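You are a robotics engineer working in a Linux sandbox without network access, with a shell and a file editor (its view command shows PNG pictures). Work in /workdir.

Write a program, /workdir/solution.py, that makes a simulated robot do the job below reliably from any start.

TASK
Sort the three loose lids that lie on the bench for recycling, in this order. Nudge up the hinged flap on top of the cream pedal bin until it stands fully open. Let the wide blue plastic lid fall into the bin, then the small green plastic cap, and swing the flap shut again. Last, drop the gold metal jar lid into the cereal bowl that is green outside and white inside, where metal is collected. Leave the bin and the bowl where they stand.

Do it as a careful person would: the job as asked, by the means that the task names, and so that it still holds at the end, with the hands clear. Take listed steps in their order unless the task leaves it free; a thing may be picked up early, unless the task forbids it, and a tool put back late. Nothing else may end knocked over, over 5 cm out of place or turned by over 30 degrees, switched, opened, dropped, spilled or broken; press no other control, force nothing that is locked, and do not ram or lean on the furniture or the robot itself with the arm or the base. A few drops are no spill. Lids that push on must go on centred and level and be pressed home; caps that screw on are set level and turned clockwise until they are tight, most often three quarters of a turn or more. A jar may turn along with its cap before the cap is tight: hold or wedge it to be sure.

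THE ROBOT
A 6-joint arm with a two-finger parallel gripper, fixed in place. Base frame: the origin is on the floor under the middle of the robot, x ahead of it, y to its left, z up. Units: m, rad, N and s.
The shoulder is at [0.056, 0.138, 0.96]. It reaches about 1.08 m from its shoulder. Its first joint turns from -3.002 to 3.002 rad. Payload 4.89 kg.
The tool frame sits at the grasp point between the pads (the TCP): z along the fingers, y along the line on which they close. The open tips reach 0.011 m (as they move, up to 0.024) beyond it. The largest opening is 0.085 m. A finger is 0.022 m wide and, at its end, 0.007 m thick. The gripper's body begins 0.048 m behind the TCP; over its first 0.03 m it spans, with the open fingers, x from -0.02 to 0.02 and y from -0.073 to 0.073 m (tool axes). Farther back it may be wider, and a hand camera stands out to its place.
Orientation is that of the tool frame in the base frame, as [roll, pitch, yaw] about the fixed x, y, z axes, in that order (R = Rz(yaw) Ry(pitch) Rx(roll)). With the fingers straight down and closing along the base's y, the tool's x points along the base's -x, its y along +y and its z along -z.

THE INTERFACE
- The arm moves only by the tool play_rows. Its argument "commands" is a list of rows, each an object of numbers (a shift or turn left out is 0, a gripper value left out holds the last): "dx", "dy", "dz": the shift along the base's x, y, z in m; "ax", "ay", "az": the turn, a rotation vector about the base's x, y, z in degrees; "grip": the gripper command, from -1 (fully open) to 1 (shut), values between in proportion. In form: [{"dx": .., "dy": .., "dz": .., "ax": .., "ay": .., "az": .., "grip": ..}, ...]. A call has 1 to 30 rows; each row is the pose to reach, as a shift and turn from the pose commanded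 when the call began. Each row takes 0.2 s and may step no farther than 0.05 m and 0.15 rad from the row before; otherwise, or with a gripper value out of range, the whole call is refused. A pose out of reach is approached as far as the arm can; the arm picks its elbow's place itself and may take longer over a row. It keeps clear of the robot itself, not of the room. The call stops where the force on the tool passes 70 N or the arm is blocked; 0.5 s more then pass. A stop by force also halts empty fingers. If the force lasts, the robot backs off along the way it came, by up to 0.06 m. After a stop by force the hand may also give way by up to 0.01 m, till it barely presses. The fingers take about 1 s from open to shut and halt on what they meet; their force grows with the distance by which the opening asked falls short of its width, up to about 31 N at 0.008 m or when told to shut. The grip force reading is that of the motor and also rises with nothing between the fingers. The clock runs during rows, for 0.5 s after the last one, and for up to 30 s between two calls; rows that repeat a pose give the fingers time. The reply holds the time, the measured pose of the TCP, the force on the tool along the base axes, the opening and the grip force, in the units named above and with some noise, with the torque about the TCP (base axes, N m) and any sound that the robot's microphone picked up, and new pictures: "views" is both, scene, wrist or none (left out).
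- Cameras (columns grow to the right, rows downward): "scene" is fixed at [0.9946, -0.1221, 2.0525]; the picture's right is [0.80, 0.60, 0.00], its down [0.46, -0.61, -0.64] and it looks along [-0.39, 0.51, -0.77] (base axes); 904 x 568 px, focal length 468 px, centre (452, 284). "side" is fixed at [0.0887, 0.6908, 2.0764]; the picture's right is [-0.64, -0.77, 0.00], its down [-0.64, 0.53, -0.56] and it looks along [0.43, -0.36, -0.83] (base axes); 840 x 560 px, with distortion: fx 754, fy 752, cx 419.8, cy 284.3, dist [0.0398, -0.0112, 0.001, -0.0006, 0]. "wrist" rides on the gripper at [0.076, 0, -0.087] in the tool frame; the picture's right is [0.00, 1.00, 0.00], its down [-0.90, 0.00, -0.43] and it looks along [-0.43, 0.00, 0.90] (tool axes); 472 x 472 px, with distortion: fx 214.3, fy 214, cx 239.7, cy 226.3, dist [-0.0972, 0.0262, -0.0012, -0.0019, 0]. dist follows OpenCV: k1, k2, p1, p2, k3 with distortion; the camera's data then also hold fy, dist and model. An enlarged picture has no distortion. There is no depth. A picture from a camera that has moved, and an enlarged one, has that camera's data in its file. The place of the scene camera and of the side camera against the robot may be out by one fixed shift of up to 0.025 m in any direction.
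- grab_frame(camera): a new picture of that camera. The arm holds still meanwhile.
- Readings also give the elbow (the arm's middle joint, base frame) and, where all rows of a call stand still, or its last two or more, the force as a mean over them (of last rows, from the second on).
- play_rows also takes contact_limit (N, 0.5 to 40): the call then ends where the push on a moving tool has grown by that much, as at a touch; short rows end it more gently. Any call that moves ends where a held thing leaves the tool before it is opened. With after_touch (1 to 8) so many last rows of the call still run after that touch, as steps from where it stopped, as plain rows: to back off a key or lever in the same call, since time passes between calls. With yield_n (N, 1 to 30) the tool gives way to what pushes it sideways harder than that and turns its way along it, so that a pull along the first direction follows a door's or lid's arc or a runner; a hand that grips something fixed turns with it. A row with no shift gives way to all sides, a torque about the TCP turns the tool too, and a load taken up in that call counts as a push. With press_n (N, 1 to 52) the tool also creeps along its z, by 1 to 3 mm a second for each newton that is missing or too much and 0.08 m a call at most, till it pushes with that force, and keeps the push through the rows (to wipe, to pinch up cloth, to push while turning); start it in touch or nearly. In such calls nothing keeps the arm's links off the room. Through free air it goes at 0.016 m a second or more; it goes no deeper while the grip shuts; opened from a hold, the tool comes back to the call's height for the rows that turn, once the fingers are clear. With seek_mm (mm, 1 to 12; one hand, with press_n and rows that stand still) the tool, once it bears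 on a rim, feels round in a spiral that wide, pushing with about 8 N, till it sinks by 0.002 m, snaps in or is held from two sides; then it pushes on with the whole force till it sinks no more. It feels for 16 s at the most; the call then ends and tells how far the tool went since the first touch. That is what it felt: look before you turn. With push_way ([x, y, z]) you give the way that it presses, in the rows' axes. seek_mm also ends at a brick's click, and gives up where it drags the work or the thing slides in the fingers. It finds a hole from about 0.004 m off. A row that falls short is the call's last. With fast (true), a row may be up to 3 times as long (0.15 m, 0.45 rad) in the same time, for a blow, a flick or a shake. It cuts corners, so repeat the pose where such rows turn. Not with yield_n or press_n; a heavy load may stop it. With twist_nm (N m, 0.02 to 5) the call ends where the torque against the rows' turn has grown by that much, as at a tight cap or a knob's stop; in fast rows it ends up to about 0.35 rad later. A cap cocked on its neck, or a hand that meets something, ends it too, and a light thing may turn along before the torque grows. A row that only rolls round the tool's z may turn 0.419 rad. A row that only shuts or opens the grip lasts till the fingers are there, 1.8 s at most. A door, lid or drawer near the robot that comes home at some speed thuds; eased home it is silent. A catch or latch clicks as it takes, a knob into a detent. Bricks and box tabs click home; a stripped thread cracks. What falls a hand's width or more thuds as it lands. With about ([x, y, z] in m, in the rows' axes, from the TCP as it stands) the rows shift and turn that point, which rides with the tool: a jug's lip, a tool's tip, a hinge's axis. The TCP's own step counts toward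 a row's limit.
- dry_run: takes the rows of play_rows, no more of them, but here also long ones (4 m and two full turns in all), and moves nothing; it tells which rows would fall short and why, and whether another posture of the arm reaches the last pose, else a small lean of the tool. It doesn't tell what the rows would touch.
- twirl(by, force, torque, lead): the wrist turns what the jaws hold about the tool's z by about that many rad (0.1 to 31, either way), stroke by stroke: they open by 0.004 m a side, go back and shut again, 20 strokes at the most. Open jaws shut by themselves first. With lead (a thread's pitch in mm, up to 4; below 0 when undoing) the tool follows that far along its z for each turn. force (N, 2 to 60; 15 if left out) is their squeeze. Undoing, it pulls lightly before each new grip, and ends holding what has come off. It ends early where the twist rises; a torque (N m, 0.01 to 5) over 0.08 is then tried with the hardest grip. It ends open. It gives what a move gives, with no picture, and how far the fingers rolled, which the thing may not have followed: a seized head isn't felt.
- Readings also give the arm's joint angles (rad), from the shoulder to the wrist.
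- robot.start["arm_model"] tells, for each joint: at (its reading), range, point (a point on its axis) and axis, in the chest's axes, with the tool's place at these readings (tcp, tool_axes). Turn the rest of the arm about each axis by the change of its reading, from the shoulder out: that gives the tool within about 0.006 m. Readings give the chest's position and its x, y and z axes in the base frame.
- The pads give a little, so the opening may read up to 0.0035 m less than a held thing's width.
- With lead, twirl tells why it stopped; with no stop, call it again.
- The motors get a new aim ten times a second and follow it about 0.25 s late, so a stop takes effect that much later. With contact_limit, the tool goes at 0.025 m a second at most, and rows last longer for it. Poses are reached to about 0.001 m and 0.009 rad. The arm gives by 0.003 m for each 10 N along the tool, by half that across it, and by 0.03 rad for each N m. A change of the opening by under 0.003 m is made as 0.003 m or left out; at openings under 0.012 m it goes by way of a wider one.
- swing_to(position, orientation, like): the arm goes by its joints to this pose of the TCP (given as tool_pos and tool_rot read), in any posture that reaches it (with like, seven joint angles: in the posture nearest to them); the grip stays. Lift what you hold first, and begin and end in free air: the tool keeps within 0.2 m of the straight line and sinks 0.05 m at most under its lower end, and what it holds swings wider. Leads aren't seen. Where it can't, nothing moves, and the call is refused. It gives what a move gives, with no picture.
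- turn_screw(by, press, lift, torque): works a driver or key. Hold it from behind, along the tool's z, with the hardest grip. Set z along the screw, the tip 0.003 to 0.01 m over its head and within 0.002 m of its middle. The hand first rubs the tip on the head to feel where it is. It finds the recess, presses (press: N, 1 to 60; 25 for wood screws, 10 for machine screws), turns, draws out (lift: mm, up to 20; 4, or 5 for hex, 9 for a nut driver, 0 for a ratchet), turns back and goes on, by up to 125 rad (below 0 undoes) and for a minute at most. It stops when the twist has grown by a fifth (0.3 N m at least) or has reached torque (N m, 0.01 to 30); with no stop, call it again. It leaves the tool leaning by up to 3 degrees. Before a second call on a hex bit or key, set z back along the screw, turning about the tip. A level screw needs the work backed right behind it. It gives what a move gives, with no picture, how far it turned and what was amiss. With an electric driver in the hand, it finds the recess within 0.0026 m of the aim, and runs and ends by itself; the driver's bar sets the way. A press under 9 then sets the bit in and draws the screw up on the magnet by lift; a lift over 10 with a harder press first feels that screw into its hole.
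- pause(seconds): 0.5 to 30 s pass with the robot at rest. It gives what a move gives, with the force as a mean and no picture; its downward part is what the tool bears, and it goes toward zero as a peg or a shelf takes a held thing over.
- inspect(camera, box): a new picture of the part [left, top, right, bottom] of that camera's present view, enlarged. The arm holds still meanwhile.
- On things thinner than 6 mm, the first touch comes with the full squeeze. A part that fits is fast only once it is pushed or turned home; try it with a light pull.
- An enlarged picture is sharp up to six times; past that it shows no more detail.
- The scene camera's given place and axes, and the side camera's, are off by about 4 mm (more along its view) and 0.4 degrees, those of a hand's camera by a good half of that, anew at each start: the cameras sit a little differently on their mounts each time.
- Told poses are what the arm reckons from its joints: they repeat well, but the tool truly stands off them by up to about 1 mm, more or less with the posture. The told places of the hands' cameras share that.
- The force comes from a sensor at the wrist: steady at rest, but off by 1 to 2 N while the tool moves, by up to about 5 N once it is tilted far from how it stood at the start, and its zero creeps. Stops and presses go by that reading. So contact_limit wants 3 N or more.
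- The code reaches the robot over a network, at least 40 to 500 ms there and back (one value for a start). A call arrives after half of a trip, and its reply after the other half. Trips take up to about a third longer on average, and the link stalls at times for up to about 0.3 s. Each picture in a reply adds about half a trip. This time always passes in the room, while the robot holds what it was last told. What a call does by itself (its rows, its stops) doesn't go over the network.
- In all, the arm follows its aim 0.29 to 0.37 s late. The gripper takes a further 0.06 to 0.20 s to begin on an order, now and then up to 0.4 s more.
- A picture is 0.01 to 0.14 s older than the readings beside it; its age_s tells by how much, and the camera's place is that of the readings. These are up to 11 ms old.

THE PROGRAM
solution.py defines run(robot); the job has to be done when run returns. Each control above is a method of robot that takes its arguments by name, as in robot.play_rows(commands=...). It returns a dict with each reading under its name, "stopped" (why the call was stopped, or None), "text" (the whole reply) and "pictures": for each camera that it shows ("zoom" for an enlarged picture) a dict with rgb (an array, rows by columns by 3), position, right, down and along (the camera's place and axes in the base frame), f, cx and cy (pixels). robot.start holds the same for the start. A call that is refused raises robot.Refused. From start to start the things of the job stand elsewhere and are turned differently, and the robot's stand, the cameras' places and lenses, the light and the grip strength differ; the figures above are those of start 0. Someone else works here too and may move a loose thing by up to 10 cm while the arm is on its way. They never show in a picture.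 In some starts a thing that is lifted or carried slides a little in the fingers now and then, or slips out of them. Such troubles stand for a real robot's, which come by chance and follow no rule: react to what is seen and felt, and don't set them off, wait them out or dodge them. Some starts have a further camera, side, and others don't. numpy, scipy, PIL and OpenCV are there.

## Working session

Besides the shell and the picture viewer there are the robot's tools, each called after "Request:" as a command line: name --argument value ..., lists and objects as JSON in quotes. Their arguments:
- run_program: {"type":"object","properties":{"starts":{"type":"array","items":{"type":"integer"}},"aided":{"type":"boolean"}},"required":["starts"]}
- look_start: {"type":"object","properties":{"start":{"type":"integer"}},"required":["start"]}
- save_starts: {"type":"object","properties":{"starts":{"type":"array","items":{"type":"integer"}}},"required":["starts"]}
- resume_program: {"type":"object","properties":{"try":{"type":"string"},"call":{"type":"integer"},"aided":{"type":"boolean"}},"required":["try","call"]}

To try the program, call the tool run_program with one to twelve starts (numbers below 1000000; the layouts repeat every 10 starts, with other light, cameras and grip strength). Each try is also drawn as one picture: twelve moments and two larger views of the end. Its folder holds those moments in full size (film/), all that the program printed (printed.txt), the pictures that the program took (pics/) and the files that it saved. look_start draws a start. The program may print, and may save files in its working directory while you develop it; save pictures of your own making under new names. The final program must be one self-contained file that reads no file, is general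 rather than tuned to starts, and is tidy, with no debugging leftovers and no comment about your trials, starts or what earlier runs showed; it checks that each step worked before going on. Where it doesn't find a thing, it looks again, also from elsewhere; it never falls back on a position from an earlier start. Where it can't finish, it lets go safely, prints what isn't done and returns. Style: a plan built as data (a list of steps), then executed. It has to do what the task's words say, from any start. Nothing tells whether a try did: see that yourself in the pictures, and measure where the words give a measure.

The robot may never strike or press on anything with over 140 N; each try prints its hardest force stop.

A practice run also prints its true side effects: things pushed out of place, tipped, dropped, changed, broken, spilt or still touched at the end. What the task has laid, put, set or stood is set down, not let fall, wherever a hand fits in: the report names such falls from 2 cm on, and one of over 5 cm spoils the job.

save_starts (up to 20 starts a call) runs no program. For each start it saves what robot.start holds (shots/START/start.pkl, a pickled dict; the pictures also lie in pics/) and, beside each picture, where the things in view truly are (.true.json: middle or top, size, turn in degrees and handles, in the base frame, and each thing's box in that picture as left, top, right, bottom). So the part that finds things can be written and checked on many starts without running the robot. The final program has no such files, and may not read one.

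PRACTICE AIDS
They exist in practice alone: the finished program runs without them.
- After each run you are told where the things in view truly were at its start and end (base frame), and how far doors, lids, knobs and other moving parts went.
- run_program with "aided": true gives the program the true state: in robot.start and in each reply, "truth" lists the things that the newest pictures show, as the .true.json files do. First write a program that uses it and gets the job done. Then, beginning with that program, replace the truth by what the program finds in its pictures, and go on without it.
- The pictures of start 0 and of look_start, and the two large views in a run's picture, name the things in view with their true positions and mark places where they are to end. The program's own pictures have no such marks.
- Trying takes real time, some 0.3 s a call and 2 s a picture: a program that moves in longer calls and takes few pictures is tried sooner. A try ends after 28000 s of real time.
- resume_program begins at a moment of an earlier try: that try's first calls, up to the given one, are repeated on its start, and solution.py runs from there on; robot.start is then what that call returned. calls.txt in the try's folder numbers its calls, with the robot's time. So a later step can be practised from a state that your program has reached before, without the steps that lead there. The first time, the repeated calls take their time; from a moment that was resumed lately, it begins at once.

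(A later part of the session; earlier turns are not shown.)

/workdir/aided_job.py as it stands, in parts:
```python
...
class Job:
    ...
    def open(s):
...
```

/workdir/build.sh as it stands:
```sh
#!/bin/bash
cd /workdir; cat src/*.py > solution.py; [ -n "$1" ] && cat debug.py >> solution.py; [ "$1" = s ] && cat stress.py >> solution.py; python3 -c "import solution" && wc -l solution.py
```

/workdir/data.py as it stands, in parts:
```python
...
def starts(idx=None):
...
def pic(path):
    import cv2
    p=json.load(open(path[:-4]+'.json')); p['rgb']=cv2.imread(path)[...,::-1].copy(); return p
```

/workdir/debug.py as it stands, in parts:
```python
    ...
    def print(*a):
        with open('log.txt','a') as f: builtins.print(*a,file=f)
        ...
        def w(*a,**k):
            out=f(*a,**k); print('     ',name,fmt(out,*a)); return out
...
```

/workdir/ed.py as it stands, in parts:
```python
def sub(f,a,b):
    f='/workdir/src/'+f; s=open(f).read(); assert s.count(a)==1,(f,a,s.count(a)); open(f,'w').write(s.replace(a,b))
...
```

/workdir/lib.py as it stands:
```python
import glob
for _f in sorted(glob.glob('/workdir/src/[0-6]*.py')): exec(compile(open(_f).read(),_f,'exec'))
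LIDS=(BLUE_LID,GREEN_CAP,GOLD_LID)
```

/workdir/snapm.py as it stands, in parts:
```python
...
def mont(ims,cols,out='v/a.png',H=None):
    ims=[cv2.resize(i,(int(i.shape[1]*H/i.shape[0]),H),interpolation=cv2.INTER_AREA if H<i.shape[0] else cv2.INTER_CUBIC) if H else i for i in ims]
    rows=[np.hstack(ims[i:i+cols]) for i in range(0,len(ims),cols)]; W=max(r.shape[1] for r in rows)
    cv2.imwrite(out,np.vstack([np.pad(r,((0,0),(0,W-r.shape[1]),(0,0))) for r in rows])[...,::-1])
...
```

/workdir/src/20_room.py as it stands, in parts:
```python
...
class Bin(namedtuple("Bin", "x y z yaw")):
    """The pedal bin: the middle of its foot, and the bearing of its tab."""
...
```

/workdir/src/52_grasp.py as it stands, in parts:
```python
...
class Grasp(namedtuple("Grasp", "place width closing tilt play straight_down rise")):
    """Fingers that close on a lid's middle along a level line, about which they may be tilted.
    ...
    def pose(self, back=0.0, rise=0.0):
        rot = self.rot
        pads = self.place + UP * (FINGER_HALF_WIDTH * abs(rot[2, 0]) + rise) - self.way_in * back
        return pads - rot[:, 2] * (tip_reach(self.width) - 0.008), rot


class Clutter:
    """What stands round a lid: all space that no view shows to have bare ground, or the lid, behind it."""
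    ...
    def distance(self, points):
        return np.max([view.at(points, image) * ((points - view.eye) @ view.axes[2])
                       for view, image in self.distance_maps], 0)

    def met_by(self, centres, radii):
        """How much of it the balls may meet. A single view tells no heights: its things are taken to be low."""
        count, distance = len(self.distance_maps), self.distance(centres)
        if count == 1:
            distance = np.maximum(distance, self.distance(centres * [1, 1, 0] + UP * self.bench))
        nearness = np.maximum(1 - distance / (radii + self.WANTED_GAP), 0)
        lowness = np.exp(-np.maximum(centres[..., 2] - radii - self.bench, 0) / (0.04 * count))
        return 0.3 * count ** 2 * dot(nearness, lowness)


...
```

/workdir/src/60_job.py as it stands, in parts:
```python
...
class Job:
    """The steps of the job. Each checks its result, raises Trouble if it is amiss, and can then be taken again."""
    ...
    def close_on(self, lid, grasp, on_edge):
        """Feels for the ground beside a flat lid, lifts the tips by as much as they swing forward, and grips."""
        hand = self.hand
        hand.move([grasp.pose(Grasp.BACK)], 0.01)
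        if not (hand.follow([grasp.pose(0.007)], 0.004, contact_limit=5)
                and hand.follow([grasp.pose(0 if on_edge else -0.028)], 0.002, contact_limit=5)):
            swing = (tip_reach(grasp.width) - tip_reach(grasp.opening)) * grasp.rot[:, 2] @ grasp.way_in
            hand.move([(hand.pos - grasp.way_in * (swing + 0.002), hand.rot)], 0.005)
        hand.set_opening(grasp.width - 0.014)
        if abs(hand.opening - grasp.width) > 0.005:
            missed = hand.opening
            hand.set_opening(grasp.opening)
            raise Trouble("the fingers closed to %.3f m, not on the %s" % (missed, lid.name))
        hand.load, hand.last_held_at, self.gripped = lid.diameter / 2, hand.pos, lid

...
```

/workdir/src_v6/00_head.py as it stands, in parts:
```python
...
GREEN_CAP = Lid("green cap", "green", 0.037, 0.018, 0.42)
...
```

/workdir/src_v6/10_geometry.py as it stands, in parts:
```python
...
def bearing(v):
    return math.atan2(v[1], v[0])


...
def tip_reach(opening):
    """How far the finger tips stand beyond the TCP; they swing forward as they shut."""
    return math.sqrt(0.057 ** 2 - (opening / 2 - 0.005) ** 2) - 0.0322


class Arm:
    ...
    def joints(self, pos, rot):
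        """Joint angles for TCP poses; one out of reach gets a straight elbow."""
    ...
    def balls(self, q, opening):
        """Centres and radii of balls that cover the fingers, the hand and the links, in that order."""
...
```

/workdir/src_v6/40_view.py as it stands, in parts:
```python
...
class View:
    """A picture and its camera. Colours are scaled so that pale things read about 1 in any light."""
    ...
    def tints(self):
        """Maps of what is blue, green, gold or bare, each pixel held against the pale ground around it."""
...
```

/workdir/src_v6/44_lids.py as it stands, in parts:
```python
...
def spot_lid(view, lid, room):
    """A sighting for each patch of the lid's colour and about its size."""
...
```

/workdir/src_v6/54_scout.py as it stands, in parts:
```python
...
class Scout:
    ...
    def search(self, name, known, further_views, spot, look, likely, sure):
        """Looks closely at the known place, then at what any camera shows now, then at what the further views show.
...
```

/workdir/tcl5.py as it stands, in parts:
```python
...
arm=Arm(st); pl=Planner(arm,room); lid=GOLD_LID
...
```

```bash
cd /workdir; cat > clr.py <<'E'
import glob,re,sys,numpy as np
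exec(open('lib.py').read())
for f in sorted(glob.glob('runs/%s_*/log.txt'%sys.argv[1])):
    row=[]
    for l in open(f):
        m=re.search(r'choose_grasp (\[.*\]) w(\S+) cl(\S+) tilt(\S+)',l)
        if m: g=m.groups()
        m=re.search(r'(\S+) grip (\[.*\]) (\S+)',l)
        if m:
            p=eval(m.group(2)); w=float(m.group(3)); row.append('%s/%s %.1f'%(g[1][2:],g[3],1000*(p[2]-.9-tip_reach(w))))
    print(f[5:-8],' | '.join(row))
E
python3 clr.py 048; grep -n -B6 -A22 "Trying" runs/048_start649/log.txt | cut -c1-200; grep -n -B6 -A16 "Trying" runs/048_start648/log.txt | cut -c1-200
```

```text
048_start640 066/0 0.4 | 037/0 0.7 | 061/0 1.1
048_start641 066/0 1.3 | 037/0 1.7 | 061/0 1.2
048_start642 066/0 0.1 | 037/0 0.7 | 061/0 1.1
048_start643 066/0 2.2 | 037/0 0.8 | 061/0 2.2
048_start644 066/0 1.4 | 037/0 0.7 | 061/0 1.1
048_start645 066/0 2.1 | 037/0 1.7 | 061/0 1.1
048_start646 066/0 3.1 | 037/0 2.7 | 061/0 3.0
048_start647 066/0 1.4 | 037/0 1.7 | 061/0 2.1
048_start648 066/0 2.1 | 037/0 1.7 | 037/-18 3.7 | 061/0 2.1
048_start649 066/0 1.1 | 037/0 0.7 | 037/-18 3.7 | 061/0 2.1
30-      spot_lid [0.628, 0.277, 0.907] 0.61 eye[0.61, 0.29, 1.26]
31-      choose_grasp [0.628, 0.277, 0.907] w0.037 cl108 tilt0
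32-      spot_lid [0.628, 0.277, 0.907] 0.63 eye[0.56, 0.25, 1.07]
33- 150.1 [0.6275, 0.2761, 0.9195] F [0.1, -0.1, 0.7] w 0.0571 stopped in row 8: the force on the tool changed by as much a []
34- 152.6 grip [0.627, 0.276, 0.924] 0.0364
35- 158.8 [0.6249, 0.2931, 1.3588] F [0.4, 0.3, -0.7] w 0.0231 stopped in row 8: the held thing left the tool; the commande ['heard: thud']
36:Trying to let the green cap fall into the bin: it slipped out of the fingers.
37-      spot_lid [0.521, 0.349, 0.907] 0.59 eye[0.63, 0.28, 1.26]
38-      spot_lid [0.522, 0.349, 0.907] 0.65 eye[0.49, 0.28, 1.25]
39-      choose_grasp [0.522, 0.349, 0.907] w0.037 cl180 tilt-18
40-      spot_lid [0.522, 0.349, 0.907] 0.66 eye[0.52, 0.23, 1.04]
41- 189.6 [0.5218, 0.3463, 0.9217] F [0.1, 0.8, 0.4] w 0.0571 stopped in row 8: the force on the tool changed by as much a []
42- 192.3 grip [0.522, 0.344, 0.927] 0.0364
43-      mouth 1.00
44- 205.5 [0.432, 0.5323, 1.3465] F [0.5, 1.2, -0.1] w 0.0847  ['heard: thud']
45-      spot_bin [0.447, 0.519, 0.896] 0.67 [1.257, 0.292, 0.665] 0.24 eye[0.25, 0.32, 1.47]
46-      mouth 1.00
47-      choose_fork [0.0, 1.0, 0.0, 30.0, 0.0, 0.0, -12.0]
48-      spot_open_tab 93.7 0.40
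49-      spot_shut_tab 0.003 0.48
50-      spot_bowl [0.85, 0.439, 0.899] 0.56 eye[0.68, 0.38, 1.19]
51-      spot_lid [0.71, 0.243, 0.906] 0.57 eye[1.24, -0.07, 1.75]
52-      spot_lid [0.728, 0.237, 0.906] 0.48 eye[0.68, 0.38, 1.19]
53-      spot_lid [0.736, 0.248, 0.906] 0.54 [0.675, 0.937, 0.929] 0.18E-26 eye[0.32, -0.69, 1.93]
54-      spot_lid [0.727, 0.236, 0.906] 0.48 eye[0.71, 0.24, 1.26]
55-      choose_grasp [0.727, 0.236, 0.906] w0.061 cl96 tilt0
56-      spot_lid [0.726, 0.235, 0.906] 0.50 eye[0.65, 0.23, 1.06]
57- 270.7 [0.7256, 0.2351, 0.9126] F [0.0, 0.3, 0.7] w 0.0809 stopped in row 9: the force on the tool changed by as much a []
58- 273.2 grip [0.725, 0.235, 0.921] 0.0605
30-      spot_lid [0.701, 0.276, 0.907] 0.60 eye[0.7, 0.29, 1.26]
31-      choose_grasp [0.701, 0.276, 0.907] w0.037 cl108 tilt0
32-      spot_lid [0.701, 0.276, 0.907] 0.63 [0.922, 0.539, 0.907] 0.18 eye[0.63, 0.25, 1.07]
33- 141.2 [0.7007, 0.2765, 0.9195] F [-0.5, -0.4, 1.4] w 0.0573 stopped in row 8: the force on the tool changed by as much a []
34- 143.7 grip [0.701, 0.277, 0.925] 0.0363
35- 145.8 [0.7004, 0.2763, 1.0362] F [-1.2, -0.3, 0.3] w 0.0232 stopped in row 8: the held thing left the tool; the commande []
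36:Trying to let the green cap fall into the bin: the green cap did not come up with the hand.
37-      spot_lid [0.672, 0.253, 0.907] 0.59 eye[0.7, 0.28, 1.26]
38-      spot_lid [0.673, 0.253, 0.907] 0.60 eye[0.67, 0.25, 1.26]
39-      choose_grasp [0.673, 0.253, 0.907] w0.037 cl168 tilt-18
40-      spot_lid [0.671, 0.255, 0.907] 0.66 eye[0.65, 0.13, 1.04]
41- 192.0 [0.6715, 0.2518, 0.9219] F [-0.4, -0.8, 1.1] w 0.0573 stopped in row 9: the force on the tool changed by as much a []
42- 194.6 grip [0.671, 0.25, 0.927] 0.0363
43-      mouth 0.92
44- 204.5 [0.454, 0.486, 1.3059] F [-0.2, -0.4, 0.4] w 0.0853  ['heard: thud']
45-      spot_bin [0.44, 0.5, 0.898] 0.67 [0.574, 0.288, 0.911] 0.25 eye[0.24, 0.3, 1.47]
46-      mouth 1.00
47-      choose_fork [0.0, -1.0, 0.0, 0.0, 0.0, 0.0, -24.0]
48-      spot_open_tab 94.0 0.43
49-      spot_shut_tab 0.001 0.44
50-      spot_bowl [0.911, 0.448, 0.899] 0.54 eye[0.75, 0.39, 1.19]
51-      spot_lid [0.797, 0.248, 0.906] 0.55 eye[1.04, -0.01, 2.05]
52-      spot_lid [0.802, 0.236, 0.906] 0.47 eye[0.75, 0.39, 1.19]
```

View /workdir/runs/048_start649/film.png

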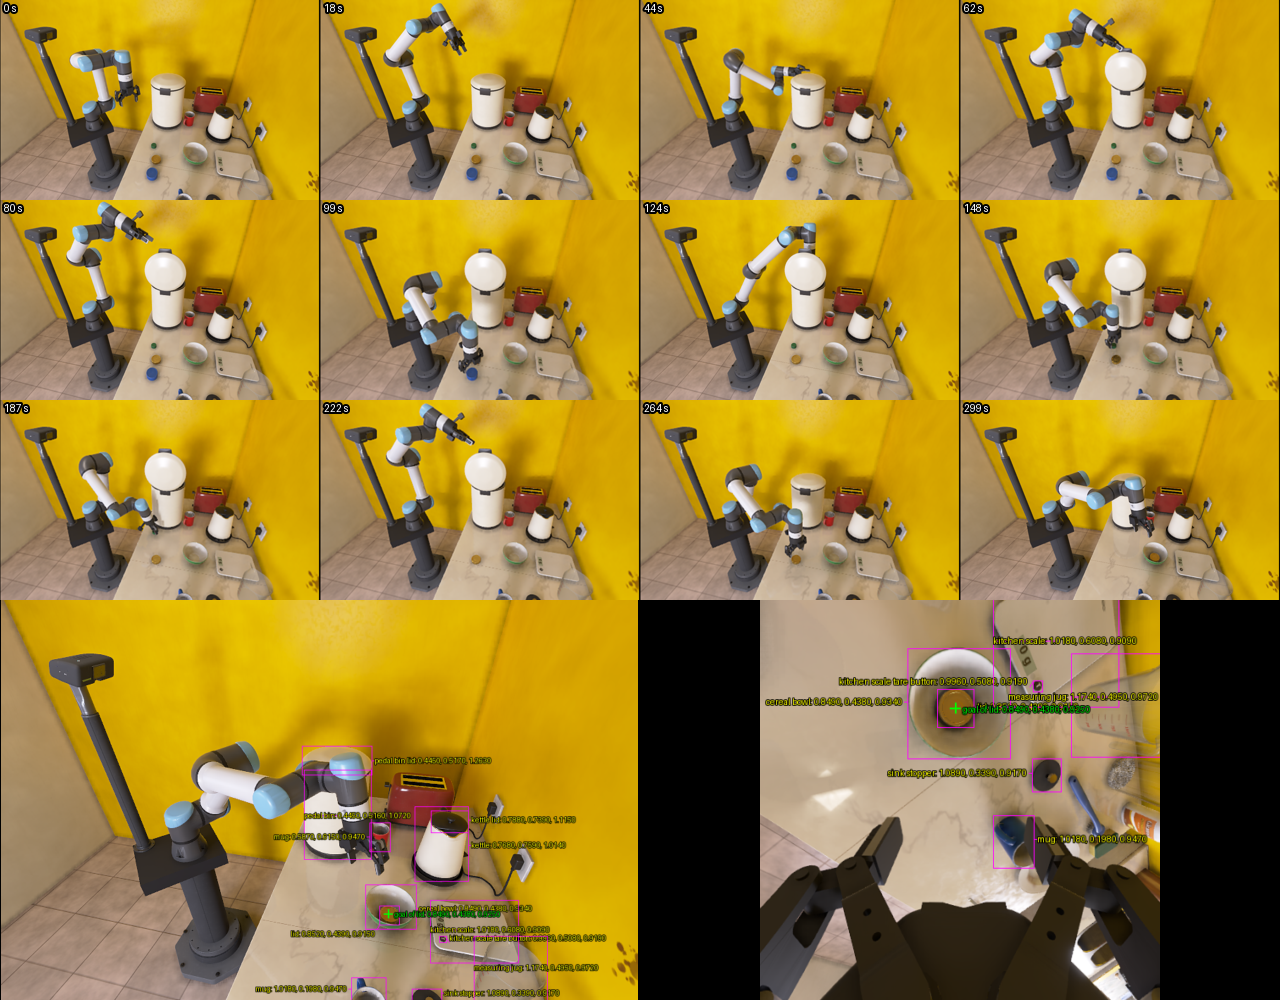

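```bash
cd /workdir && ls runs/048_start648/pics | grep png | tr '\n' ' '; cat src/40_view.py | sed -n 1,75p; cat snapm.py
```

```text
000_scene.png 000_side.png 000_wrist.png 003_scene.png 004_wrist.png 005_side.png 008_wrist.png 009_scene.png 010_wrist.png 011_side.png 014_wrist.png 017_wrist.png 021_wrist.png 052_wrist.png 054_scene.png 055_wrist.png 056_side.png 060_wrist.png 066_wrist.png 077_wrist.png 082_scene.png 083_wrist.png 084_side.png 086_wrist.png 093_wrist.png 106_wrist.png 108_wrist.png 111_wrist.png 114_wrist.png 121_wrist.png 131_wrist.png 135_wrist.png 140_wrist.png 148_wrist.png 152_wrist.png 153_scene.png 154_wrist.png 155_side.png 157_wrist.png 163_wrist.png 172_wrist.png 180_wrist.png 182_wrist.png # ---------------------------------------------------------------- pictures

class View:
    """A picture and its camera. Colours are scaled so that pale things read about 1 in any light."""

    def __init__(self, picture, bench):
        self.bench = bench
        self.eye = np.array(picture["position"], float)
        self.axes = np.array([picture["right"], picture["down"], picture["along"]], float)
        self.focal = np.array([picture["f"], picture.get("fy", picture["f"])], float)
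        self.middle = np.array([picture["cx"], picture["cy"]], float) - 0.5
        self.dist = np.array(picture.get("dist", np.zeros(5)), float)
        rgb = np.asarray(picture["rgb"], np.float32) + 8
        self.colours = rgb / float(np.percentile(rgb[..., 1], 75))
        self.size = np.array(rgb.shape[1::-1])
        self.blurred = {}

    def project(self, points):
        local = (points - self.eye) @ self.axes.T
        depth = np.maximum(local[..., 2], 1e-4)
        x, y = local[..., 0] / depth, local[..., 1] / depth
        k1, k2, p1, p2, k3 = self.dist
        r2 = np.minimum(x * x + y * y, 3.0)
        scale = 1 + r2 * (k1 + r2 * (k2 + r2 * k3)) + 2 * (p1 * y + p2 * x)
        return np.stack([x * scale + p2 * r2, y * scale + p1 * r2], -1) * self.focal + self.middle

    def on_level(self, pixel, z):
        """Where the pixel's line of sight meets the level z; far off if it doesn't point down."""
        plane = np.reshape((pixel - self.middle) / self.focal, (1, 1, 2))
        ray = np.append(cv2.undistortPoints(plane, np.eye(3), self.dist), 1) @ self.axes
        return self.eye + ray * (z - self.eye[2]) / min(ray[2], -0.01)

    def shows(self, pixels):
        return np.all((pixels >= 0) & (pixels <= self.size - 1), -1)

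    def smooth(self, blur):
        if blur not in self.blurred:
            self.blurred[blur] = cv2.GaussianBlur(self.colours, (0, 0), blur)
        return self.blurred[blur]

    def sample(self, image, pixels):
        """The image's values at an array of pixels."""
        flat = np.clip(pixels, -1, self.size).reshape(-1, 2).astype(np.float32)
        rows = np.pad(flat, ((0, -len(flat) % 256), (0, 0))).reshape(-1, 256, 2)
        values = cv2.remap(image, rows, None, cv2.INTER_LINEAR, borderMode=cv2.BORDER_REPLICATE)
        return values.reshape(rows.size // 2, -1)[:len(flat)].reshape(pixels.shape[:-1] + image.shape[2:])

    def at(self, points, image=None):
        return self.sample(self.smooth(0.7) if image is None else image, self.project(points))

    def beside(self, curve, reach, sides=(1, -1), image=None):
        """The values reach pixels to the left (1) and right (-1) of a curve; the same on all sides out of view."""
        pixels = self.project(curve)
        left = unit(np.gradient(pixels, axis=-2) + 1e-9)[..., ::-1] * [reach, -reach]
        image, seen = self.smooth(0.7 * reach) if image is None else image, self.shows(pixels)[..., None]
        return [self.sample(image, (pixels + side * left) * seen) for side in sides]

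    def edge(self, curve, reach):
        """How clearly the colour changes across a curve, from 0 to 1."""
        left, right = self.beside(curve, reach)
        return evidence(np.linalg.norm(left - right, axis=-1), 0.25)

    @cached_property
    def tints(self):
        """Maps of what is blue, green, gold or bare, each pixel held against the pale ground around it."""
        cell = 0.025 * self.focal[0] / max(self.eye[2] - self.bench, 0.2)
        coarse = cv2.resize(np.log(self.colours), None, fx=1 / cell, fy=1 / cell, interpolation=cv2.INTER_AREA)
        dark = coarse[..., 1] < -0.6
        coarse[dark] = np.median(coarse[~dark], axis=0)
        ground = cv2.resize(median_filter(coarse, size=(9, 9, 1), mode="mirror"), tuple(self.size))
        red, green, blue = np.moveaxis(np.log(self.smooth(0.7)) - ground, -1, 0)
        yellowish = green - blue
        greenish = green - red + 0.25 * yellowish
        maps = {"blue": (blue - red > 0.4) & (yellowish < -0.15) & (blue - red + 2 * greenish > 0.6),
                "green": (greenish > 0.22) & (green - red > 0.12) & (yellowish > -0.05),
import sys,glob,pickle,cv2,numpy as np
def snaps(pat):
    fs=sorted(glob.glob(f'runs/007_start0/snap_*_{pat}.pkl')+glob.glob(f'runs/008_start*/snap_*_{pat}.pkl'))
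    return [(f,pickle.load(open(f,'rb'))) for f in fs]
def mont(ims,cols,out='v/a.png',H=None):
    ims=[cv2.resize(i,(int(i.shape[1]*H/i.shape[0]),H),interpolation=cv2.INTER_AREA if H<i.shape[0] else cv2.INTER_CUBIC) if H else i for i in ims]
    rows=[np.hstack(ims[i:i+cols]) for i in range(0,len(ims),cols)]; W=max(r.shape[1] for r in rows)
    cv2.imwrite(out,np.vstack([np.pad(r,((0,0),(0,W-r.shape[1]),(0,0))) for r in rows])[...,::-1])
if __name__=='__main__':
    ims=[]
    for f,s in snaps(sys.argv[1]):
        im=np.ascontiguousarray(s['pic']['rgb']).copy(); cv2.putText(im,f.split('/')[1][-6:]+f.split('/')[2][4:-10],(4,14),0,.45,(255,0,255),1); ims.append(im)
    mont(ims,int(sys.argv[2]),sys.argv[4] if len(sys.argv)>4 else 'v/a.png',int(sys.argv[3]))
```

```bash
cd /workdir && cat > tre.py <<'E'
import data,sys
from snapm import mont
exec(open('lib.py').read())
class Fake:
    def __init__(s,st): s.start=st
name,p,tr,_,st=next(data.starts([8]))
job=Job(Fake(st)); room=job.room
c=np.array(tr['bin']['centre']); room.bench=.898; room.bin=Bin(c[0],c[1],.898,bearing(np.array(tr['flap']['handles'][0])-c)); room.flap=94.
room.bowl=np.array([*tr['bowl']['centre'][:2],.9])
V=[View(data.pic('runs/048_start648/pics/%d_wrist.png'%n),.898) for n in (108,111,114)]
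s=max(spot_lid(V[0],GREEN_CAP,room),key=lambda s:s.score); print(s.place)
cl=Clutter(GREEN_CAP,s,V)
for tilt in (0,-18,18):
  row=[]
  for closing in range(0,360,24):
    g=Grasp(s.place,.037,np.radians(closing),tilt,.02,True,.16)
    q=job.arm.joints(*map(np.array,zip(*(g.pose(b) for b in (0,.03,.06)))))
    ce,r=job.arm.balls(q,g.opening); row.append('%.2f'%cl.met_by(ce[:,:16],r[:16]).max())
  print(tilt,' '.join(row))
mont([np.clip(v.colours*150,0,255).astype(np.uint8) for v in V]+[np.dstack([v.tints['bare'].astype(np.uint8)*255]*3) for v in V],3,H=400)
E
python3 tre.py
```

```text
[0.67266276 0.25331733 0.907     ]
0 1.62 1.16 1.48 1.55 1.93 1.93 1.31 1.61 1.35 0.90 1.64 2.29 1.84 1.12 1.29
-18 0.98 1.25 2.11 1.86 2.94 2.09 1.17 0.65 1.39 1.91 3.33 3.52 2.73 2.26 1.77
18 0.95 1.84 2.25 3.42 3.63 2.44 2.16 1.27 0.97 1.45 2.15 2.19 2.22 2.03 0.76
```

View /workdir/v/a.png

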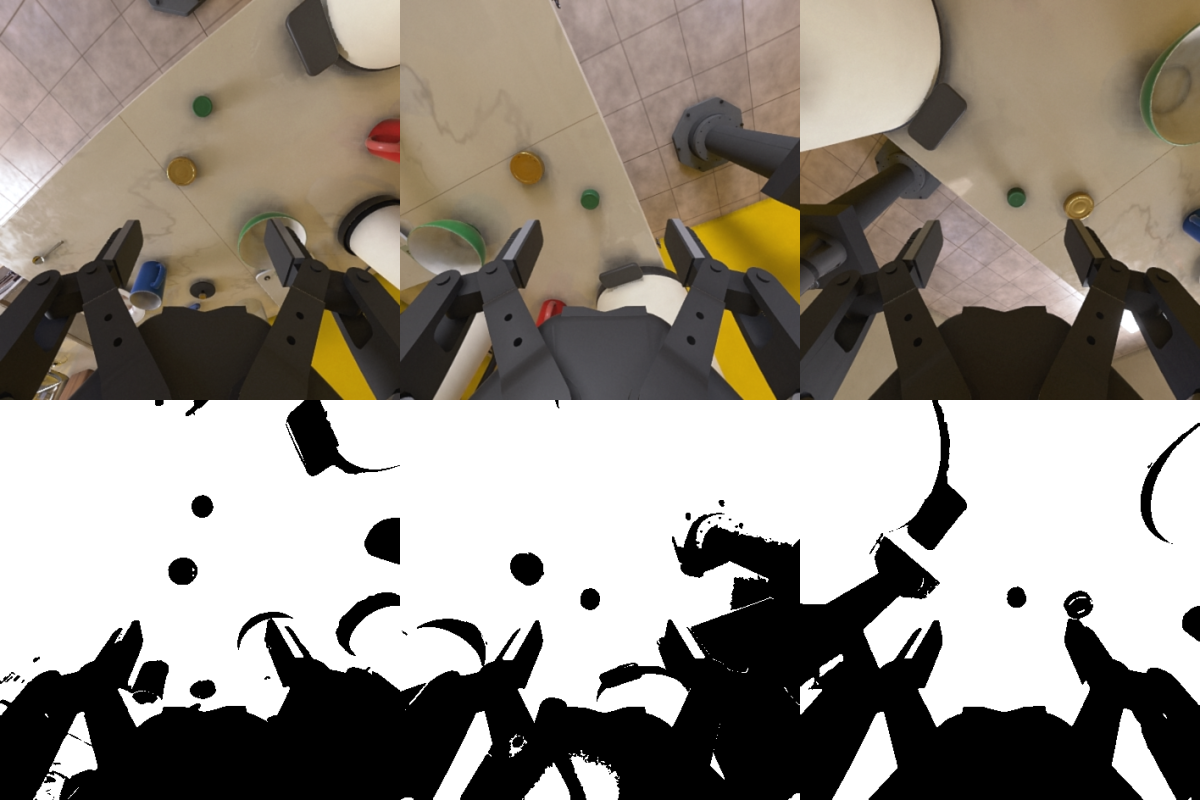

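```bash
cd /workdir && cat >> tre.py <<'E'
np.set_printoptions(linewidth=200,precision=2,suppress=True)
for closing in (96,168):
    g=Grasp(s.place,.037,np.radians(closing),0,.02,True,.16)
    q=job.arm.joints(*map(np.array,zip(*(g.pose(b) for b in (0,.03,.06)))))
    ce,r=job.arm.balls(q,g.opening); ce,r=ce[:,:16],r[:16]
    print('h',ce[0,:,2]-r-.898); print(np.maximum(1-cl.distance(ce)/(r+.012),0))
print([v.eye for v in V])
E
python3 tre.py | tail -10; ls tcl*.py; cat tcl5.py
```

```text
18 0.95 1.84 2.25 3.42 3.63 2.44 2.16 1.27 0.97 1.45 2.15 2.19 2.22 2.03 0.76
h [0.   0.   0.02 0.02 0.04 0.04 0.07 0.07 0.07 0.1  0.14 0.18 0.23 0.1  0.13 0.11]
[[0.   0.   0.   0.   0.   0.   0.   0.   0.   0.   0.15 0.37 0.69 0.25 0.   0.64]
 [0.   0.   0.   0.   0.   0.   0.   0.   0.   0.1  0.3  0.51 0.81 0.38 0.   0.8 ]
 [0.   0.   0.   0.   0.   0.   0.   0.   0.   0.25 0.44 0.65 0.93 0.39 0.28 0.94]]
h [0.   0.   0.02 0.02 0.04 0.04 0.07 0.07 0.07 0.1  0.14 0.18 0.23 0.1  0.13 0.11]
[[0.   0.   0.   0.   0.   0.   0.12 0.   0.   0.   0.15 0.37 0.69 0.   0.   0.  ]
 [0.   0.   0.   0.   0.   0.   0.4  0.   0.   0.1  0.3  0.51 0.81 0.   0.   0.  ]
 [0.   0.   0.   0.   0.15 0.   0.62 0.   0.   0.25 0.44 0.65 0.93 0.   0.   0.  ]]
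[array([0.67, 0.25, 1.26]), array([0.7 , 0.09, 1.22]), array([0.64, 0.41, 1.22])]
tcl.py
tcl2.py
tcl3.py
tcl4.py
tcl5.py
import data,pickle,glob
exec(open('lib.py').read())
st=pickle.load(open('shots/102/start.pkl','rb'))
room=Room(); room.bench=.9; room.bin=Bin(.516,.516,.9,np.radians(135)); room.bowl=np.array([.873,.416,.9])
arm=Arm(st); pl=Planner(arm,room); lid=GOLD_LID
class C:
    def met_by(s,c,r): return np.zeros(3)
class H: robot=None; planner=pl; arm=arm
sc=Scout(H()); sc.view_from=lambda poses: pl.first_usable(poses,.085)
for r in (0,.072,.085,.1,.12):
    row=[]
    for a in range(0,360,30):
        p=room.bowl+level(np.radians(a))*r+UP*(.007+.008*(r==0))
        ps=sc.look_at(p,.35); s=unit(p-ps[0]-ps[1]@HAND_CAMERA) if ps else None
        hid=ps and flat_distance(p+s*BOWL_HEIGHT/s[2],room.bowl)<BOWL_RADIUS+.025
        try: g=choose_grasp(pl,lid,Sighting(p,.5),C(),25,[]); row.append('%3d/%3d%s%s'%(round(np.degrees(g.closing)),g.tilt,'v' if g.straight_down else '/','h' if hid else ' '))
        except Trouble: row.append('   --   '+('h' if hid else ' '))
    print('%.3f'%r,'|'.join(row))
```

```bash
cd /workdir && cat tcl4.py; head -30 tcl3.py; ls stress*.py; cat stress.py; head -12 stress[2-9].py | cut -c1-170
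```

```text
import data,pickle,glob
exec(open('lib.py').read())
from snapm import mont
def model(x,y,a):
    hd=level(np.radians(a)); mug=np.array([x,y,.9])-hd*.016
    return np.vstack([[mug+hd*(.04+.028*np.sin(a))+UP*(.05+.028*np.cos(a)) for a in np.linspace(0,np.pi,9)],ring(mug,.04,.095,np.linspace(0,6.28,20))])
ims=[]
for f in sorted(glob.glob('runs/028_start317/pics/*_wrist.png'))[-16:]+sorted(glob.glob('runs/030_start317/pics/*_wrist.png')):
    p=data.pic(f); v=View(p,.9); c=np.array([1.055,.165,.95]); d=(c-v.eye)@v.axes[2]
    px=v.project(c)
    if d<.05 or not v.shows(px) or (unit(c-v.eye)@v.axes[2])<.6: continue
    k=150/(214*.09/d); M=np.array([[k,0,150-k*px[0]],[0,k,150-k*px[1]]])
    im=cv2.warpAffine(p['rgb'],M,(300,300),flags=cv2.INTER_CUBIC)
    for m,col in ((model(1.054,.163,155),(0,255,0)),(model(1.057,.17,139),(255,0,0))):
        for h in v.project(m): cv2.circle(im,tuple((M@[*h,1]).round().astype(int).tolist()),1,col,-1)
    cv2.putText(im,f[-13:-10],(4,20),0,.7,(255,0,255),2); ims.append(im)
mont(ims[:24],6)
import data,pickle,glob
exec(open('lib.py').read())
from snapm import mont
st=pickle.load(open('shots/317/start.pkl','rb'))
room=Room(); room.bench=.9; room.bin=Bin(.481,.481,.9,np.radians(135)); room.bowl=np.array([.906,.362,.9])
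arm=Arm(st); pl=Planner(arm,room); lid=GOLD_LID
pics=[data.pic(f'runs/030_start317/pics/{n}_wrist.png') for n in (167,169,171)]
views=[View(p,.9) for p in pics]; s=Sighting(np.array([.967,.253,.907]),.45)
cl=Clutter(lid,s,views)
hd=level(np.radians(155)); mug=np.array([1.054,.163,.9])-.016*hd
hp=np.array([mug+hd*(.04+.028*np.sin(a))+UP*(.05+.028*np.cos(a)) for a in np.linspace(0,np.pi,15)])
def true_gap(c,r):
    return min((to_cylinder(c,mug+UP*.0475,UP,.04,.0475)-r).min(),(np.linalg.norm(c[...,None,:]-hp,axis=-1).min(-1)-.006-r).min())
stages = [(0, 0), (Grasp.BACK / 2, 0), (Grasp.BACK, 0), (Grasp.BACK, Grasp.RISE / 2), (Grasp.BACK, Grasp.RISE)]
rows=[]
for closing,tilt,play,sd in itertools.product(range(0,360,12),range(-54,55,18),(.02,.011),(True,False)):
    g=Grasp(s.place,lid.diameter,np.radians(closing),tilt,play,sd)
    q = arm.joints(*map(np.array, zip(*(g.pose(*stage) for stage in stages))))
    if arm.excess(q, spare=0.03).max() > 0 or np.abs(np.diff(q, axis=0)).max() > 0.7: continue
    c,r=arm.balls(q,g.opening); gap=room.gaps(c,r,-1.).min()
    if room.gaps(c[:,8:],r[8:],0.).min()<.003 or gap<-.012 or pl.gap(q[-1],g.opening)<.02: continue
    rows.append((closing,tilt,play,sd,gap,true_gap(c,r),cl.met_by(c[:3,:16],r[:16]).max()))
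for x in sorted(rows,key=lambda x:-min(x[4],x[5]))[:30]: print('cl%3d t%3d p%.3f %5s bowl %.3f mug %.3f clutter %.2f'%x)
g=choose_grasp(pl,lid,s,cl,25,[]); print(np.degrees(g.closing),g[3:]); print([x for x in rows if x[:4]==(round(np.degrees(g.closing)),*g[3:])])
c,r=arm.balls(arm.joints(*g.pose()),g.opening)
ims=[]
for p,(v,m) in zip(pics,cl.distance_maps):
    im=np.ascontiguousarray(p['rgb']); im[m==0]=im[m==0]*.5+[110,0,0]; im=cv2.resize(im,None,fx=2,fy=2)
    for k in range(12):
        d=(c[k]-v.eye)@v.axes[2]; cv2.circle(im,tuple((2*v.project(c[k])).round().astype(int).tolist()),int(2*r[k]/d*214),(255,255,0),1)
stress.py
stress2.py
stress3.py
stress4.py
stress5.py
stress6.py
stress7.py
stress8.py
stress9.py


_run=run
TRIES=16
def run(robot):
    import builtins
    rng=np.random.default_rng(int(abs(robot.start['tool_pos'][1])*1e4)+int(robot.start['pictures']['scene']['rgb'][::7,::7].sum())%9973)
    S=dict(job=None,k=None,lid=None,n={},truth={},res=[],pending=None)
    i0=Job.__init__
    def init(s,r): i0(s,r); S['job']=s
    Job.__init__=init
    c0=Job.close_on
    def close_on(s,lid,*a):
        c0(s,lid,*a); S['lid']=lid; n=S['n'][lid]=S['n'].get(lid,0)+1
        if S['pending']: S['res'][-1]+=' ok'; S['pending']=None
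        S['k']=int(rng.integers(8,32 if lid is GOLD_LID else 52)) if n<=SLIPS else None
    Job.close_on=close_on
    class R:
        start=robot.start; Refused=robot.Refused
        def pause(s,**k): return robot.pause(**k)
        def grab_frame(s,camera):
            rep=robot.grab_frame(camera=camera)
            for t in rep['truth']:
                if t['name']=='lid' and S['pending'] and abs(S['pending'].diameter-max(t['size']))<.002 and '->' not in S['res'][-1]:
                    S['res'][-1]+=' -> %s t%s'%(np.round(t['centre'],2).tolist(),t.get('tilt')); LOG('  TRUE',S['res'][-1])
            return rep
        def play_rows(s,commands,**k):
            h=S['job'].hand
            if h.load and S['k'] is not None and 'dx' in commands[0]:
                if S['k']>=len(commands): S['k']-=len(commands)
                else:
                    n=S['k']; S['k']=None; commands=[dict(c) for c in commands[:n+3]]
                    commands[n]['grip']=1-2*min(h.opening+.02,.085)/.085
                    rep=robot.play_rows(commands=commands,**k); rep['stopped']='the held thing left the tool'
                    S['pending']=S['lid']; S['res'].append('%s from %s'%(S['lid'].colour,np.round(h.pos+[commands[n][a] for a in('dx','dy','dz')],2).tolist())); LOG('SLIP',S['res'][-1])
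                    return rep
            return robot.play_rows(commands=commands,**k)
    def quiet(*a):
        LOG(*a)
        if not a[0].startswith('Trying'): builtins.print(*a)
        if 'taken to be inside' in a[0]: S['res'][-1]+=' inside'; S['pending']=None
        if 'nowhere' in a[0]:
            S['miss']=S.get('miss',0)+1
            if S['miss']>1: raise KeyboardInterrupt
    globals()['print']=quiet
    try: _run(R())
    except KeyboardInterrupt: pass
    for r in S['res']: LOG('RESULT',r)
    builtins.print(sum(' ok' in r for r in S['res']),'ok;',[r for r in S['res'] if ' ok' not in r])
SLIPS=2
==> stress2.py <==


def run(robot):
    job=Job(robot); hand,room=job.hand,job.room
    rng=np.random.default_rng(int(abs(robot.start['tool_pos'][1])*1e4)+int(robot.start['pictures']['scene']['rgb'][::7,::7].sum())%9973)
    truth={}
    g0=job.scout.view
    def view(camera='wrist'):
        rep=robot.grab_frame(camera=camera); truth['n']=truth.get('n',0)+1
        for t in rep['truth']:
            if t['name']=='lid':
                lid=min((BLUE_LID,GREEN_CAP,GOLD_LID),key=lambda l:abs(l.diameter-max(t['size']))); truth[lid.name]=(t['centre'],t.get('tilt'))

==> stress3.py <==


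_run=run
def run(robot):
    rng=np.random.default_rng(int(abs(robot.start['tool_pos'][1])*1e4)+int(robot.start['pictures']['scene']['rgb'][::7,::7].sum())%9973)
    done=set(); p0=Job.pick
    def off(): return level(rng.uniform(0,6.28))*rng.uniform(.03,.1)
    def pick(s,lid,lean,sighting,view):
        first=lid not in done; done.add(lid)
        if first:
            d=off(); LOG('STALE',lid.name,d.round(3)); sighting=sighting._replace(place=sighting.place+d); s.scout.last_seen[lid]=sighting.place
        p0(s,lid,lean,sighting,view)

==> stress4.py <==


_run=run
def run(robot):
    class R:
        start=robot.start; Refused=robot.Refused
        def pause(s,**k): return robot.pause(**k)
        def grab_frame(s,camera): return robot.grab_frame(camera=camera)
        def play_rows(s,commands,**k):
            if S['on'] and 'dx' in commands[0] and not k:
                base=np.zeros(3); rot=Rotation.identity()
                for i in range(0,len(commands),4):

==> stress5.py <==


import pickle
_N=[0]
def peek(job):
    room=job.room; job.hand.set_opening(FULL_OPENING)
    for k,(dist,slants) in enumerate(((0.17,(0,12)),(0.2,(12,24)))):
        v=job.scout.look_at(room.bin.foot+UP*BIN_HEIGHT,dist,slants)
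        if v is None: LOG('nopose',k); continue
        pickle.dump((tuple(room.bin),_P[0]),open('peek%d_%d.pkl'%(_N[0],k),'wb'))
    _N[0]+=1
_P=[None]; _v0=View.__init__

==> stress6.py <==


_run=run
_l=lies_in_bin
def lies_in_bin(view,lid,bin_):
    bearings = np.radians(np.arange(0, 360, 5))
    floor = np.vstack([ring(bin_.foot, radius, BIN_FLOOR, bearings) for radius in np.arange(0, 0.085, 0.006)])
    c = np.log(view.at(floor, view.smooth(3.0))); c=c-np.median(c,0)
    print('INBIN',lid.colour,'blue %.2f green %.2f'%((c@[-.4,0,.4]).max(),(c@[-.6,1,-.4]).max()),TR[0])
    return _l(view,lid,bin_)
TR=[None]
def run(robot):

==> stress7.py <==


_run=run
def run(robot):
    import pickle
    st=pickle.load(open('/workdir/shots/317/start.pkl','rb'))
    class R:
        start={**st,**{k:v for k,v in robot.start.items() if k!='pictures'}}; Refused=robot.Refused
        pause=staticmethod(robot.pause); grab_frame=staticmethod(robot.grab_frame); play_rows=staticmethod(robot.play_rows)
    def setup(job):
        job.room.bench=.9; job.room.bin=Bin(.481,.481,.9,np.radians(135)); job.room.bowl=np.array([.905,.362,.9])
        job.reached_for.add(GOLD_LID); job.scout.last_seen[GOLD_LID]=np.array([.764,.198,.907])

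==> stress8.py <==


_run=run
def run(robot):
    import builtins
    rng=np.random.default_rng(int(robot.start['pictures']['scene']['rgb'][::7,::7].sum())%9973)
    T={}; first={}
    def note(rep):
        for t in rep.get('truth',[]):
            if 'size' not in t: continue
            k=t['name'] if t['name']!='lid' else min((BLUE_LID,GREEN_CAP,GOLD_LID),key=lambda l:abs(l.diameter-max(t['size']))).name
            T[k]=t; first.setdefault(k,t)

==> stress9.py <==


_run=run
def run(robot):
    import builtins
    rng=np.random.default_rng(int(robot.start['pictures']['scene']['rgb'][::7,::7].sum())%9973)
    T={}; first={}
    def note(rep):
        for t in rep.get('truth',[]):
            if 'size' not in t: continue
            k=t['name']+str(t['centre'][0]>.8 if t['name']=='mug' else '') if t['name']!='lid' else min((BLUE_LID,GREEN_CAP,GOLD_LID),key=lambda l:abs(l.diameter-max(t['s
            T[k]=t; first.setdefault(k,t)
```

```bash
cd /workdir && python3 - <<'E'
from ed import *
sub('52_grasp.py','lowness = np.exp(-np.maximum(centres[..., 2] - radii - self.bench, 0) / (0.04 * count))','lowness = np.clip(1 - (centres[..., 2] - radii - self.bench) / (0.06 * count), 0, 1)')
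sub('60_job.py','(swing + 0.002)','(swing + 0.0025)')
E
sed -i 's/Grasp.RISE/.16/g; s/tilt,play,sd)$/tilt,play,sd,.16)/; s/cl,25,\[\]/cl,[]/; s/\*g\[3:\])\]/*g[3:6])]/' tcl3.py; python3 tcl3.py | cut -c1-200| (head -12; echo; tail -2); echo "print(choose_grasp(job.planner,GREEN_CAP,s,cl,[]))" >> tre.py; python3 tre.py | (head -4; tail -1); cat stress8.py
```

```text
cl312 t 54 p0.011 False bowl 0.007 mug 0.010 clutter 0.57
cl312 t 54 p0.020 False bowl 0.005 mug 0.008 clutter 0.78
cl312 t 54 p0.011  True bowl 0.002 mug 0.010 clutter 0.79
cl312 t 54 p0.020  True bowl 0.001 mug 0.008 clutter 1.01
cl312 t 36 p0.011  True bowl -0.001 mug 0.004 clutter 2.30
cl312 t 36 p0.011 False bowl -0.001 mug 0.004 clutter 1.77
cl132 t-36 p0.011  True bowl -0.001 mug 0.004 clutter 2.30
cl132 t-36 p0.011 False bowl -0.001 mug 0.004 clutter 1.78
cl324 t 54 p0.011  True bowl 0.009 mug -0.001 clutter 1.89
cl324 t 54 p0.011 False bowl 0.019 mug -0.001 clutter 1.87
cl144 t-36 p0.011  True bowl 0.008 mug -0.002 clutter 3.51
cl144 t-36 p0.011 False bowl 0.010 mug -0.002 clutter 3.51

[0.67266276 0.25331733 0.907     ]
0 0.73 0.28 0.40 0.80 1.08 0.35 0.36 0.71 0.47 0.12 1.09 1.38 0.87 0.19 0.48
-18 0.13 0.07 0.71 0.45 1.95 0.85 0.26 0.11 0.87 1.20 2.49 2.57 1.94 1.11 0.88
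18 0.57 1.05 1.52 2.46 2.79 1.30 1.03 0.58 0.12 0.15 0.63 1.17 1.03 0.50 0.08


_run=run
def run(robot):
    import builtins
    rng=np.random.default_rng(int(robot.start['pictures']['scene']['rgb'][::7,::7].sum())%9973)
    T={}; first={}
    def note(rep):
        for t in rep.get('truth',[]):
            if 'size' not in t: continue
            k=t['name'] if t['name']!='lid' else min((BLUE_LID,GREEN_CAP,GOLD_LID),key=lambda l:abs(l.diameter-max(t['size']))).name
            T[k]=t; first.setdefault(k,t)
    class R:
        start=robot.start; Refused=robot.Refused
        pause=staticmethod(robot.pause); play_rows=staticmethod(robot.play_rows)
        def grab_frame(s,camera):
            rep=robot.grab_frame(camera=camera); note(rep); return rep
    def moved():
        out=[]
        for k,t in T.items():
            if k in (BLUE_LID.name,GREEN_CAP.name,GOLD_LID.name): continue
            d=flat_distance(t['centre'],first[k]['centre']); a=(t['yaw']-first[k]['yaw']+180)%360-180
            if d>.0025 or abs(a)>2.5: out.append('%s %.0fmm %.0fdeg'%(k,d*1000,a)); first[k]=t
        return out
    def spot(job,lid):
        for _ in range(3000):
            p=np.array([rng.uniform(.7,1.1),rng.uniform(-.05,.5),job.room.bench])
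            gaps=[flat_distance(p,t['centre'])-max(t['size'][:2])/2-lid.diameter/2 for k,t in T.items() if k!=lid.name]
            tall=[flat_distance(p,t['centre'])-max(t['size'][:2])/2-lid.diameter/2 for k,t in T.items() if t['size'][2]>.05 and k!='pedal bin']
            if min(gaps)>.005 and min(tall)<.045 and (rng.random()<.25 or flat_distance(p,job.room.bowl)>.16):
                for rot in itertools.islice(job.hand.attitudes(p),30):
                    pose=(p+UP*.14,rot)
                    if job.planner.usable(pose,job.hand.opening,least=.003,load=job.hand.load,floor=.1): return pose
    def loop(job):
        res=[]
        for lid in (GOLD_LID,GOLD_LID,GOLD_LID,BLUE_LID,BLUE_LID,BLUE_LID,GREEN_CAP,GREEN_CAP,GREEN_CAP):
            again=lid in job.reached_for; ok=False; why=[]
            for n in range(4):
                try:
                    job.hand.set_opening(FULL_OPENING); job.scout.find_bowl()
                    s,v=job.scout.find_lid(lid); where=np.round(T[lid.name]['centre'],3).tolist(),T[lid.name]['tilt']
                    job.pick(lid,25 if lid is GOLD_LID else 54,s,v); ok=True; break
                except Trouble as e:
                    LOG('trouble',e); why.append(str(e)[:40]); where=np.round(T[lid.name]['centre'],3).tolist(),T[lid.name]['tilt']
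                    if isinstance(e,Missing): break
            if ok:
                try:
                    pose=spot(job,lid)
                    job.hand.travel(pose); job.scout.view(); job.hand.follow([(job.hand.pos,job.hand.rot)])
                except Trouble as e: LOG('carry',e)
                job.hand.set_opening(FULL_OPENING); job.hand.rest(1.5); job.scout.last_seen[lid]=job.hand.pos*[1,1,0]+UP*job.room.bench
            job.scout.view('scene')
            r='RESULT %s %s %s %s %s'%(lid.colour,where,'ok' if ok else 'FAIL',why,moved()); LOG(r)
            if again or not ok: builtins.print(r)
    PLAN[2:]=[Step('loop',loop)]
    _run(R())
```

```bash
cd /workdir && python3 tcl3.py > o1.txt; tail -2 o1.txt; python3 tre.py > o2.txt; tail -1 o2.txt; sed -i 's/job.pick(lid,25 if lid is GOLD_LID else 54,s,v)/job.pick(lid,s,v)/' stress8.py stress9.py; sed -i 's/lid,lean,sighting/lid,sighting/' stress3.py; diff stress8.py stress9.py; grep -l "RESULT" runs/0[23]*/log.txt | tr '\n' ' '; grep -h RESULT runs/03[3-8]*/log.txt | cut -c1-200 | tail -70
```

```text
312.0 (54, 0.011, False, 0.16)
[(312, 54, 0.011, False, np.float64(0.006910482652169276), np.float64(0.009874103814812987), np.float64(0.573151966996939))]
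Grasp(place=array([0.67, 0.25, 0.91]), width=0.037, closing=np.float64(3.7699111843077517), tilt=0, play=0.02, straight_down=True, rise=0.16)
11c11
<             k=t['name'] if t['name']!='lid' else min((BLUE_LID,GREEN_CAP,GOLD_LID),key=lambda l:abs(l.diameter-max(t['size']))).name
---
>             k=t['name']+str(t['centre'][0]>.8 if t['name']=='mug' else '') if t['name']!='lid' else min((BLUE_LID,GREEN_CAP,GOLD_LID),key=lambda l:abs(l.diameter-max(t['size']))).name
27,30c27,28
<             p=np.array([rng.uniform(.7,1.1),rng.uniform(-.05,.5),job.room.bench])
<             gaps=[flat_distance(p,t['centre'])-max(t['size'][:2])/2-lid.diameter/2 for k,t in T.items() if k!=lid.name]
<             tall=[flat_distance(p,t['centre'])-max(t['size'][:2])/2-lid.diameter/2 for k,t in T.items() if t['size'][2]>.05 and k!='pedal bin']
<             if min(gaps)>.005 and min(tall)<.045 and (rng.random()<.25 or flat_distance(p,job.room.bowl)>.16):
---
>             p=job.room.bowl+level(np.radians(rng.uniform(170,290)))*rng.uniform(.08,.115)
>             if True:
36c34
<         for lid in (GOLD_LID,GOLD_LID,GOLD_LID,BLUE_LID,BLUE_LID,BLUE_LID,GREEN_CAP,GREEN_CAP,GREEN_CAP):
---
>         for lid in [GOLD_LID]*7:
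54c52,53
<             if again or not ok: builtins.print(r)
---
>             if again or not ok: builtins.print(r,'%.3f'%flat_distance(where[0],job.room.bowl))
>             if not ok: break
runs/023_start201/log.txt runs/023_start203/log.txt runs/023_start204/log.txt runs/023_start207/log.txt runs/023_start209/log.txt runs/023_start43/log.txt runs/032_start100/log.txt runs/032_start102/log.txt runs/032_start105/log.txt runs/032_start107/log.txt runs/033_start101/log.txt runs/033_start102/log.txt runs/033_start104/log.txt runs/033_start106/log.txt runs/033_start108/log.txt runs/034_start110/log.txt runs/034_start111/log.txt runs/034_start113/log.txt runs/034_start116/log.txt runs/034_start118/log.txt runs/034_start119/log.txt RESULT gold ([0.339, -0.552, 0.907], 0) ok [] ['mugFalse 600mm -130deg']
RESULT gold ([0.532, -0.599, 0.931], 83) ok [] []
RESULT gold ([0.681, -0.943, 0.92], 152) FAIL ['the gold lid lies where the hand cannot ', 'the gold lid lies where the hand cannot ', 'the gold lid lies where the hand cannot ', 'the gold lid lies wh
RESULT gold ([0.799, 0.233, 0.907], 0) ok [] []
RESULT gold ([0.956, 0.196, 0.907], 180) ok [] []
RESULT gold ([0.762, 0.423, 0.907], 180) ok [] []
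RESULT gold ([0.848, 0.329, 0.907], 0) ok [] []
RESULT gold ([0.741, 0.199, 0.907], 0) ok [] []
RESULT gold ([0.913, 0.296, 0.907], 180) ok [] []
RESULT gold ([0.874, 0.326, 0.907], 0) ok [] []
RESULT gold ([0.799, 0.163, 0.907], 0) ok [] []
RESULT gold ([0.696, 0.37, 0.907], 180) ok [] []
RESULT gold ([0.831, 0.248, 0.931], 97) FAIL ['the fingers closed to 0.047 m, not on th', 'the fingers closed to 0.047 m, not on th', 'the gold lid is nowhere to be seen'] []
RESULT gold ([0.73, -0.4, 0.907], 0) ok [] ['mugTrue 600mm 130deg']
RESULT gold ([0.882, -0.479, 0.93], 67) FAIL ['the gold lid is no longer in front of th', 'the gold lid is nowhere to be seen'] ['mugTrue 600mm -130deg']
RESULT gold ([0.799, 0.233, 0.907], 0) ok [] []
RESULT gold ([0.913, 0.212, 0.907], 0) ok [] []
RESULT gold ([0.796, 0.32, 0.907], 180) ok [] []
RESULT gold ([0.835, 0.441, 0.975], 180) FAIL ['the gold lid is nowhere to be seen'] []
RESULT blue from [0.81, 0.14, 1.32] -> [0.83, 0.1, 0.91] t0 ok
RESULT green from [0.61, 0.25, 1.06] -> [0.62, 0.24, 0.91] t0 ok
RESULT gold from [0.79, 0.23, 1.17] -> [0.8, 0.23, 0.91] t0 ok
RESULT blue from [0.31, -0.58, 1.37] -> [0.46, -0.58, 0.91] t0 ok
RESULT green from [0.38, -0.45, 1.11] -> [0.39, -0.45, 0.91] t0 ok
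RESULT gold from [0.34, -0.55, 1.12] -> [0.39, -0.55, 0.91] t180 ok
RESULT blue from [0.72, -0.34, 1.2] -> [0.66, -0.37, 0.91] t180 ok
RESULT green from [0.59, -0.13, 1.12] -> [0.37, -0.28, 0.01] t180
RESULT blue from [0.73, -0.5, 1.17] -> [0.64, -0.53, 0.91] t180 ok
RESULT green from [0.67, -0.03, 1.32] -> [0.68, 0.05, 0.94] t180 ok
RESULT gold from [0.94, -0.41, 1.08] -> [0.94, -0.41, 0.92] t0
RESULT blue from [0.82, 0.19, 1.3] -> [0.86, 0.2, 0.91] t0 ok
RESULT green from [0.56, 0.39, 1.32] -> [0.61, 0.45, 0.91] t0 ok
RESULT gold from [0.86, 0.36, 1.12] -> [0.8, 0.16, 0.91] t0 ok
RESULT blue from [0.79, 0.16, 1.13] -> [0.8, 0.25, 0.91] t180 ok
RESULT green from [0.55, 0.32, 1.56] -> [0.62, 0.34, 0.91] t180 ok
RESULT gold from [0.79, 0.34, 1.17] -> [0.74, 0.26, 0.91] t180 ok
```

```bash
cd /workdir && ./build.sh d && cat stress8.py >> solution.py && python3 -c "import solution"
```

```text
1325 solution.py
```

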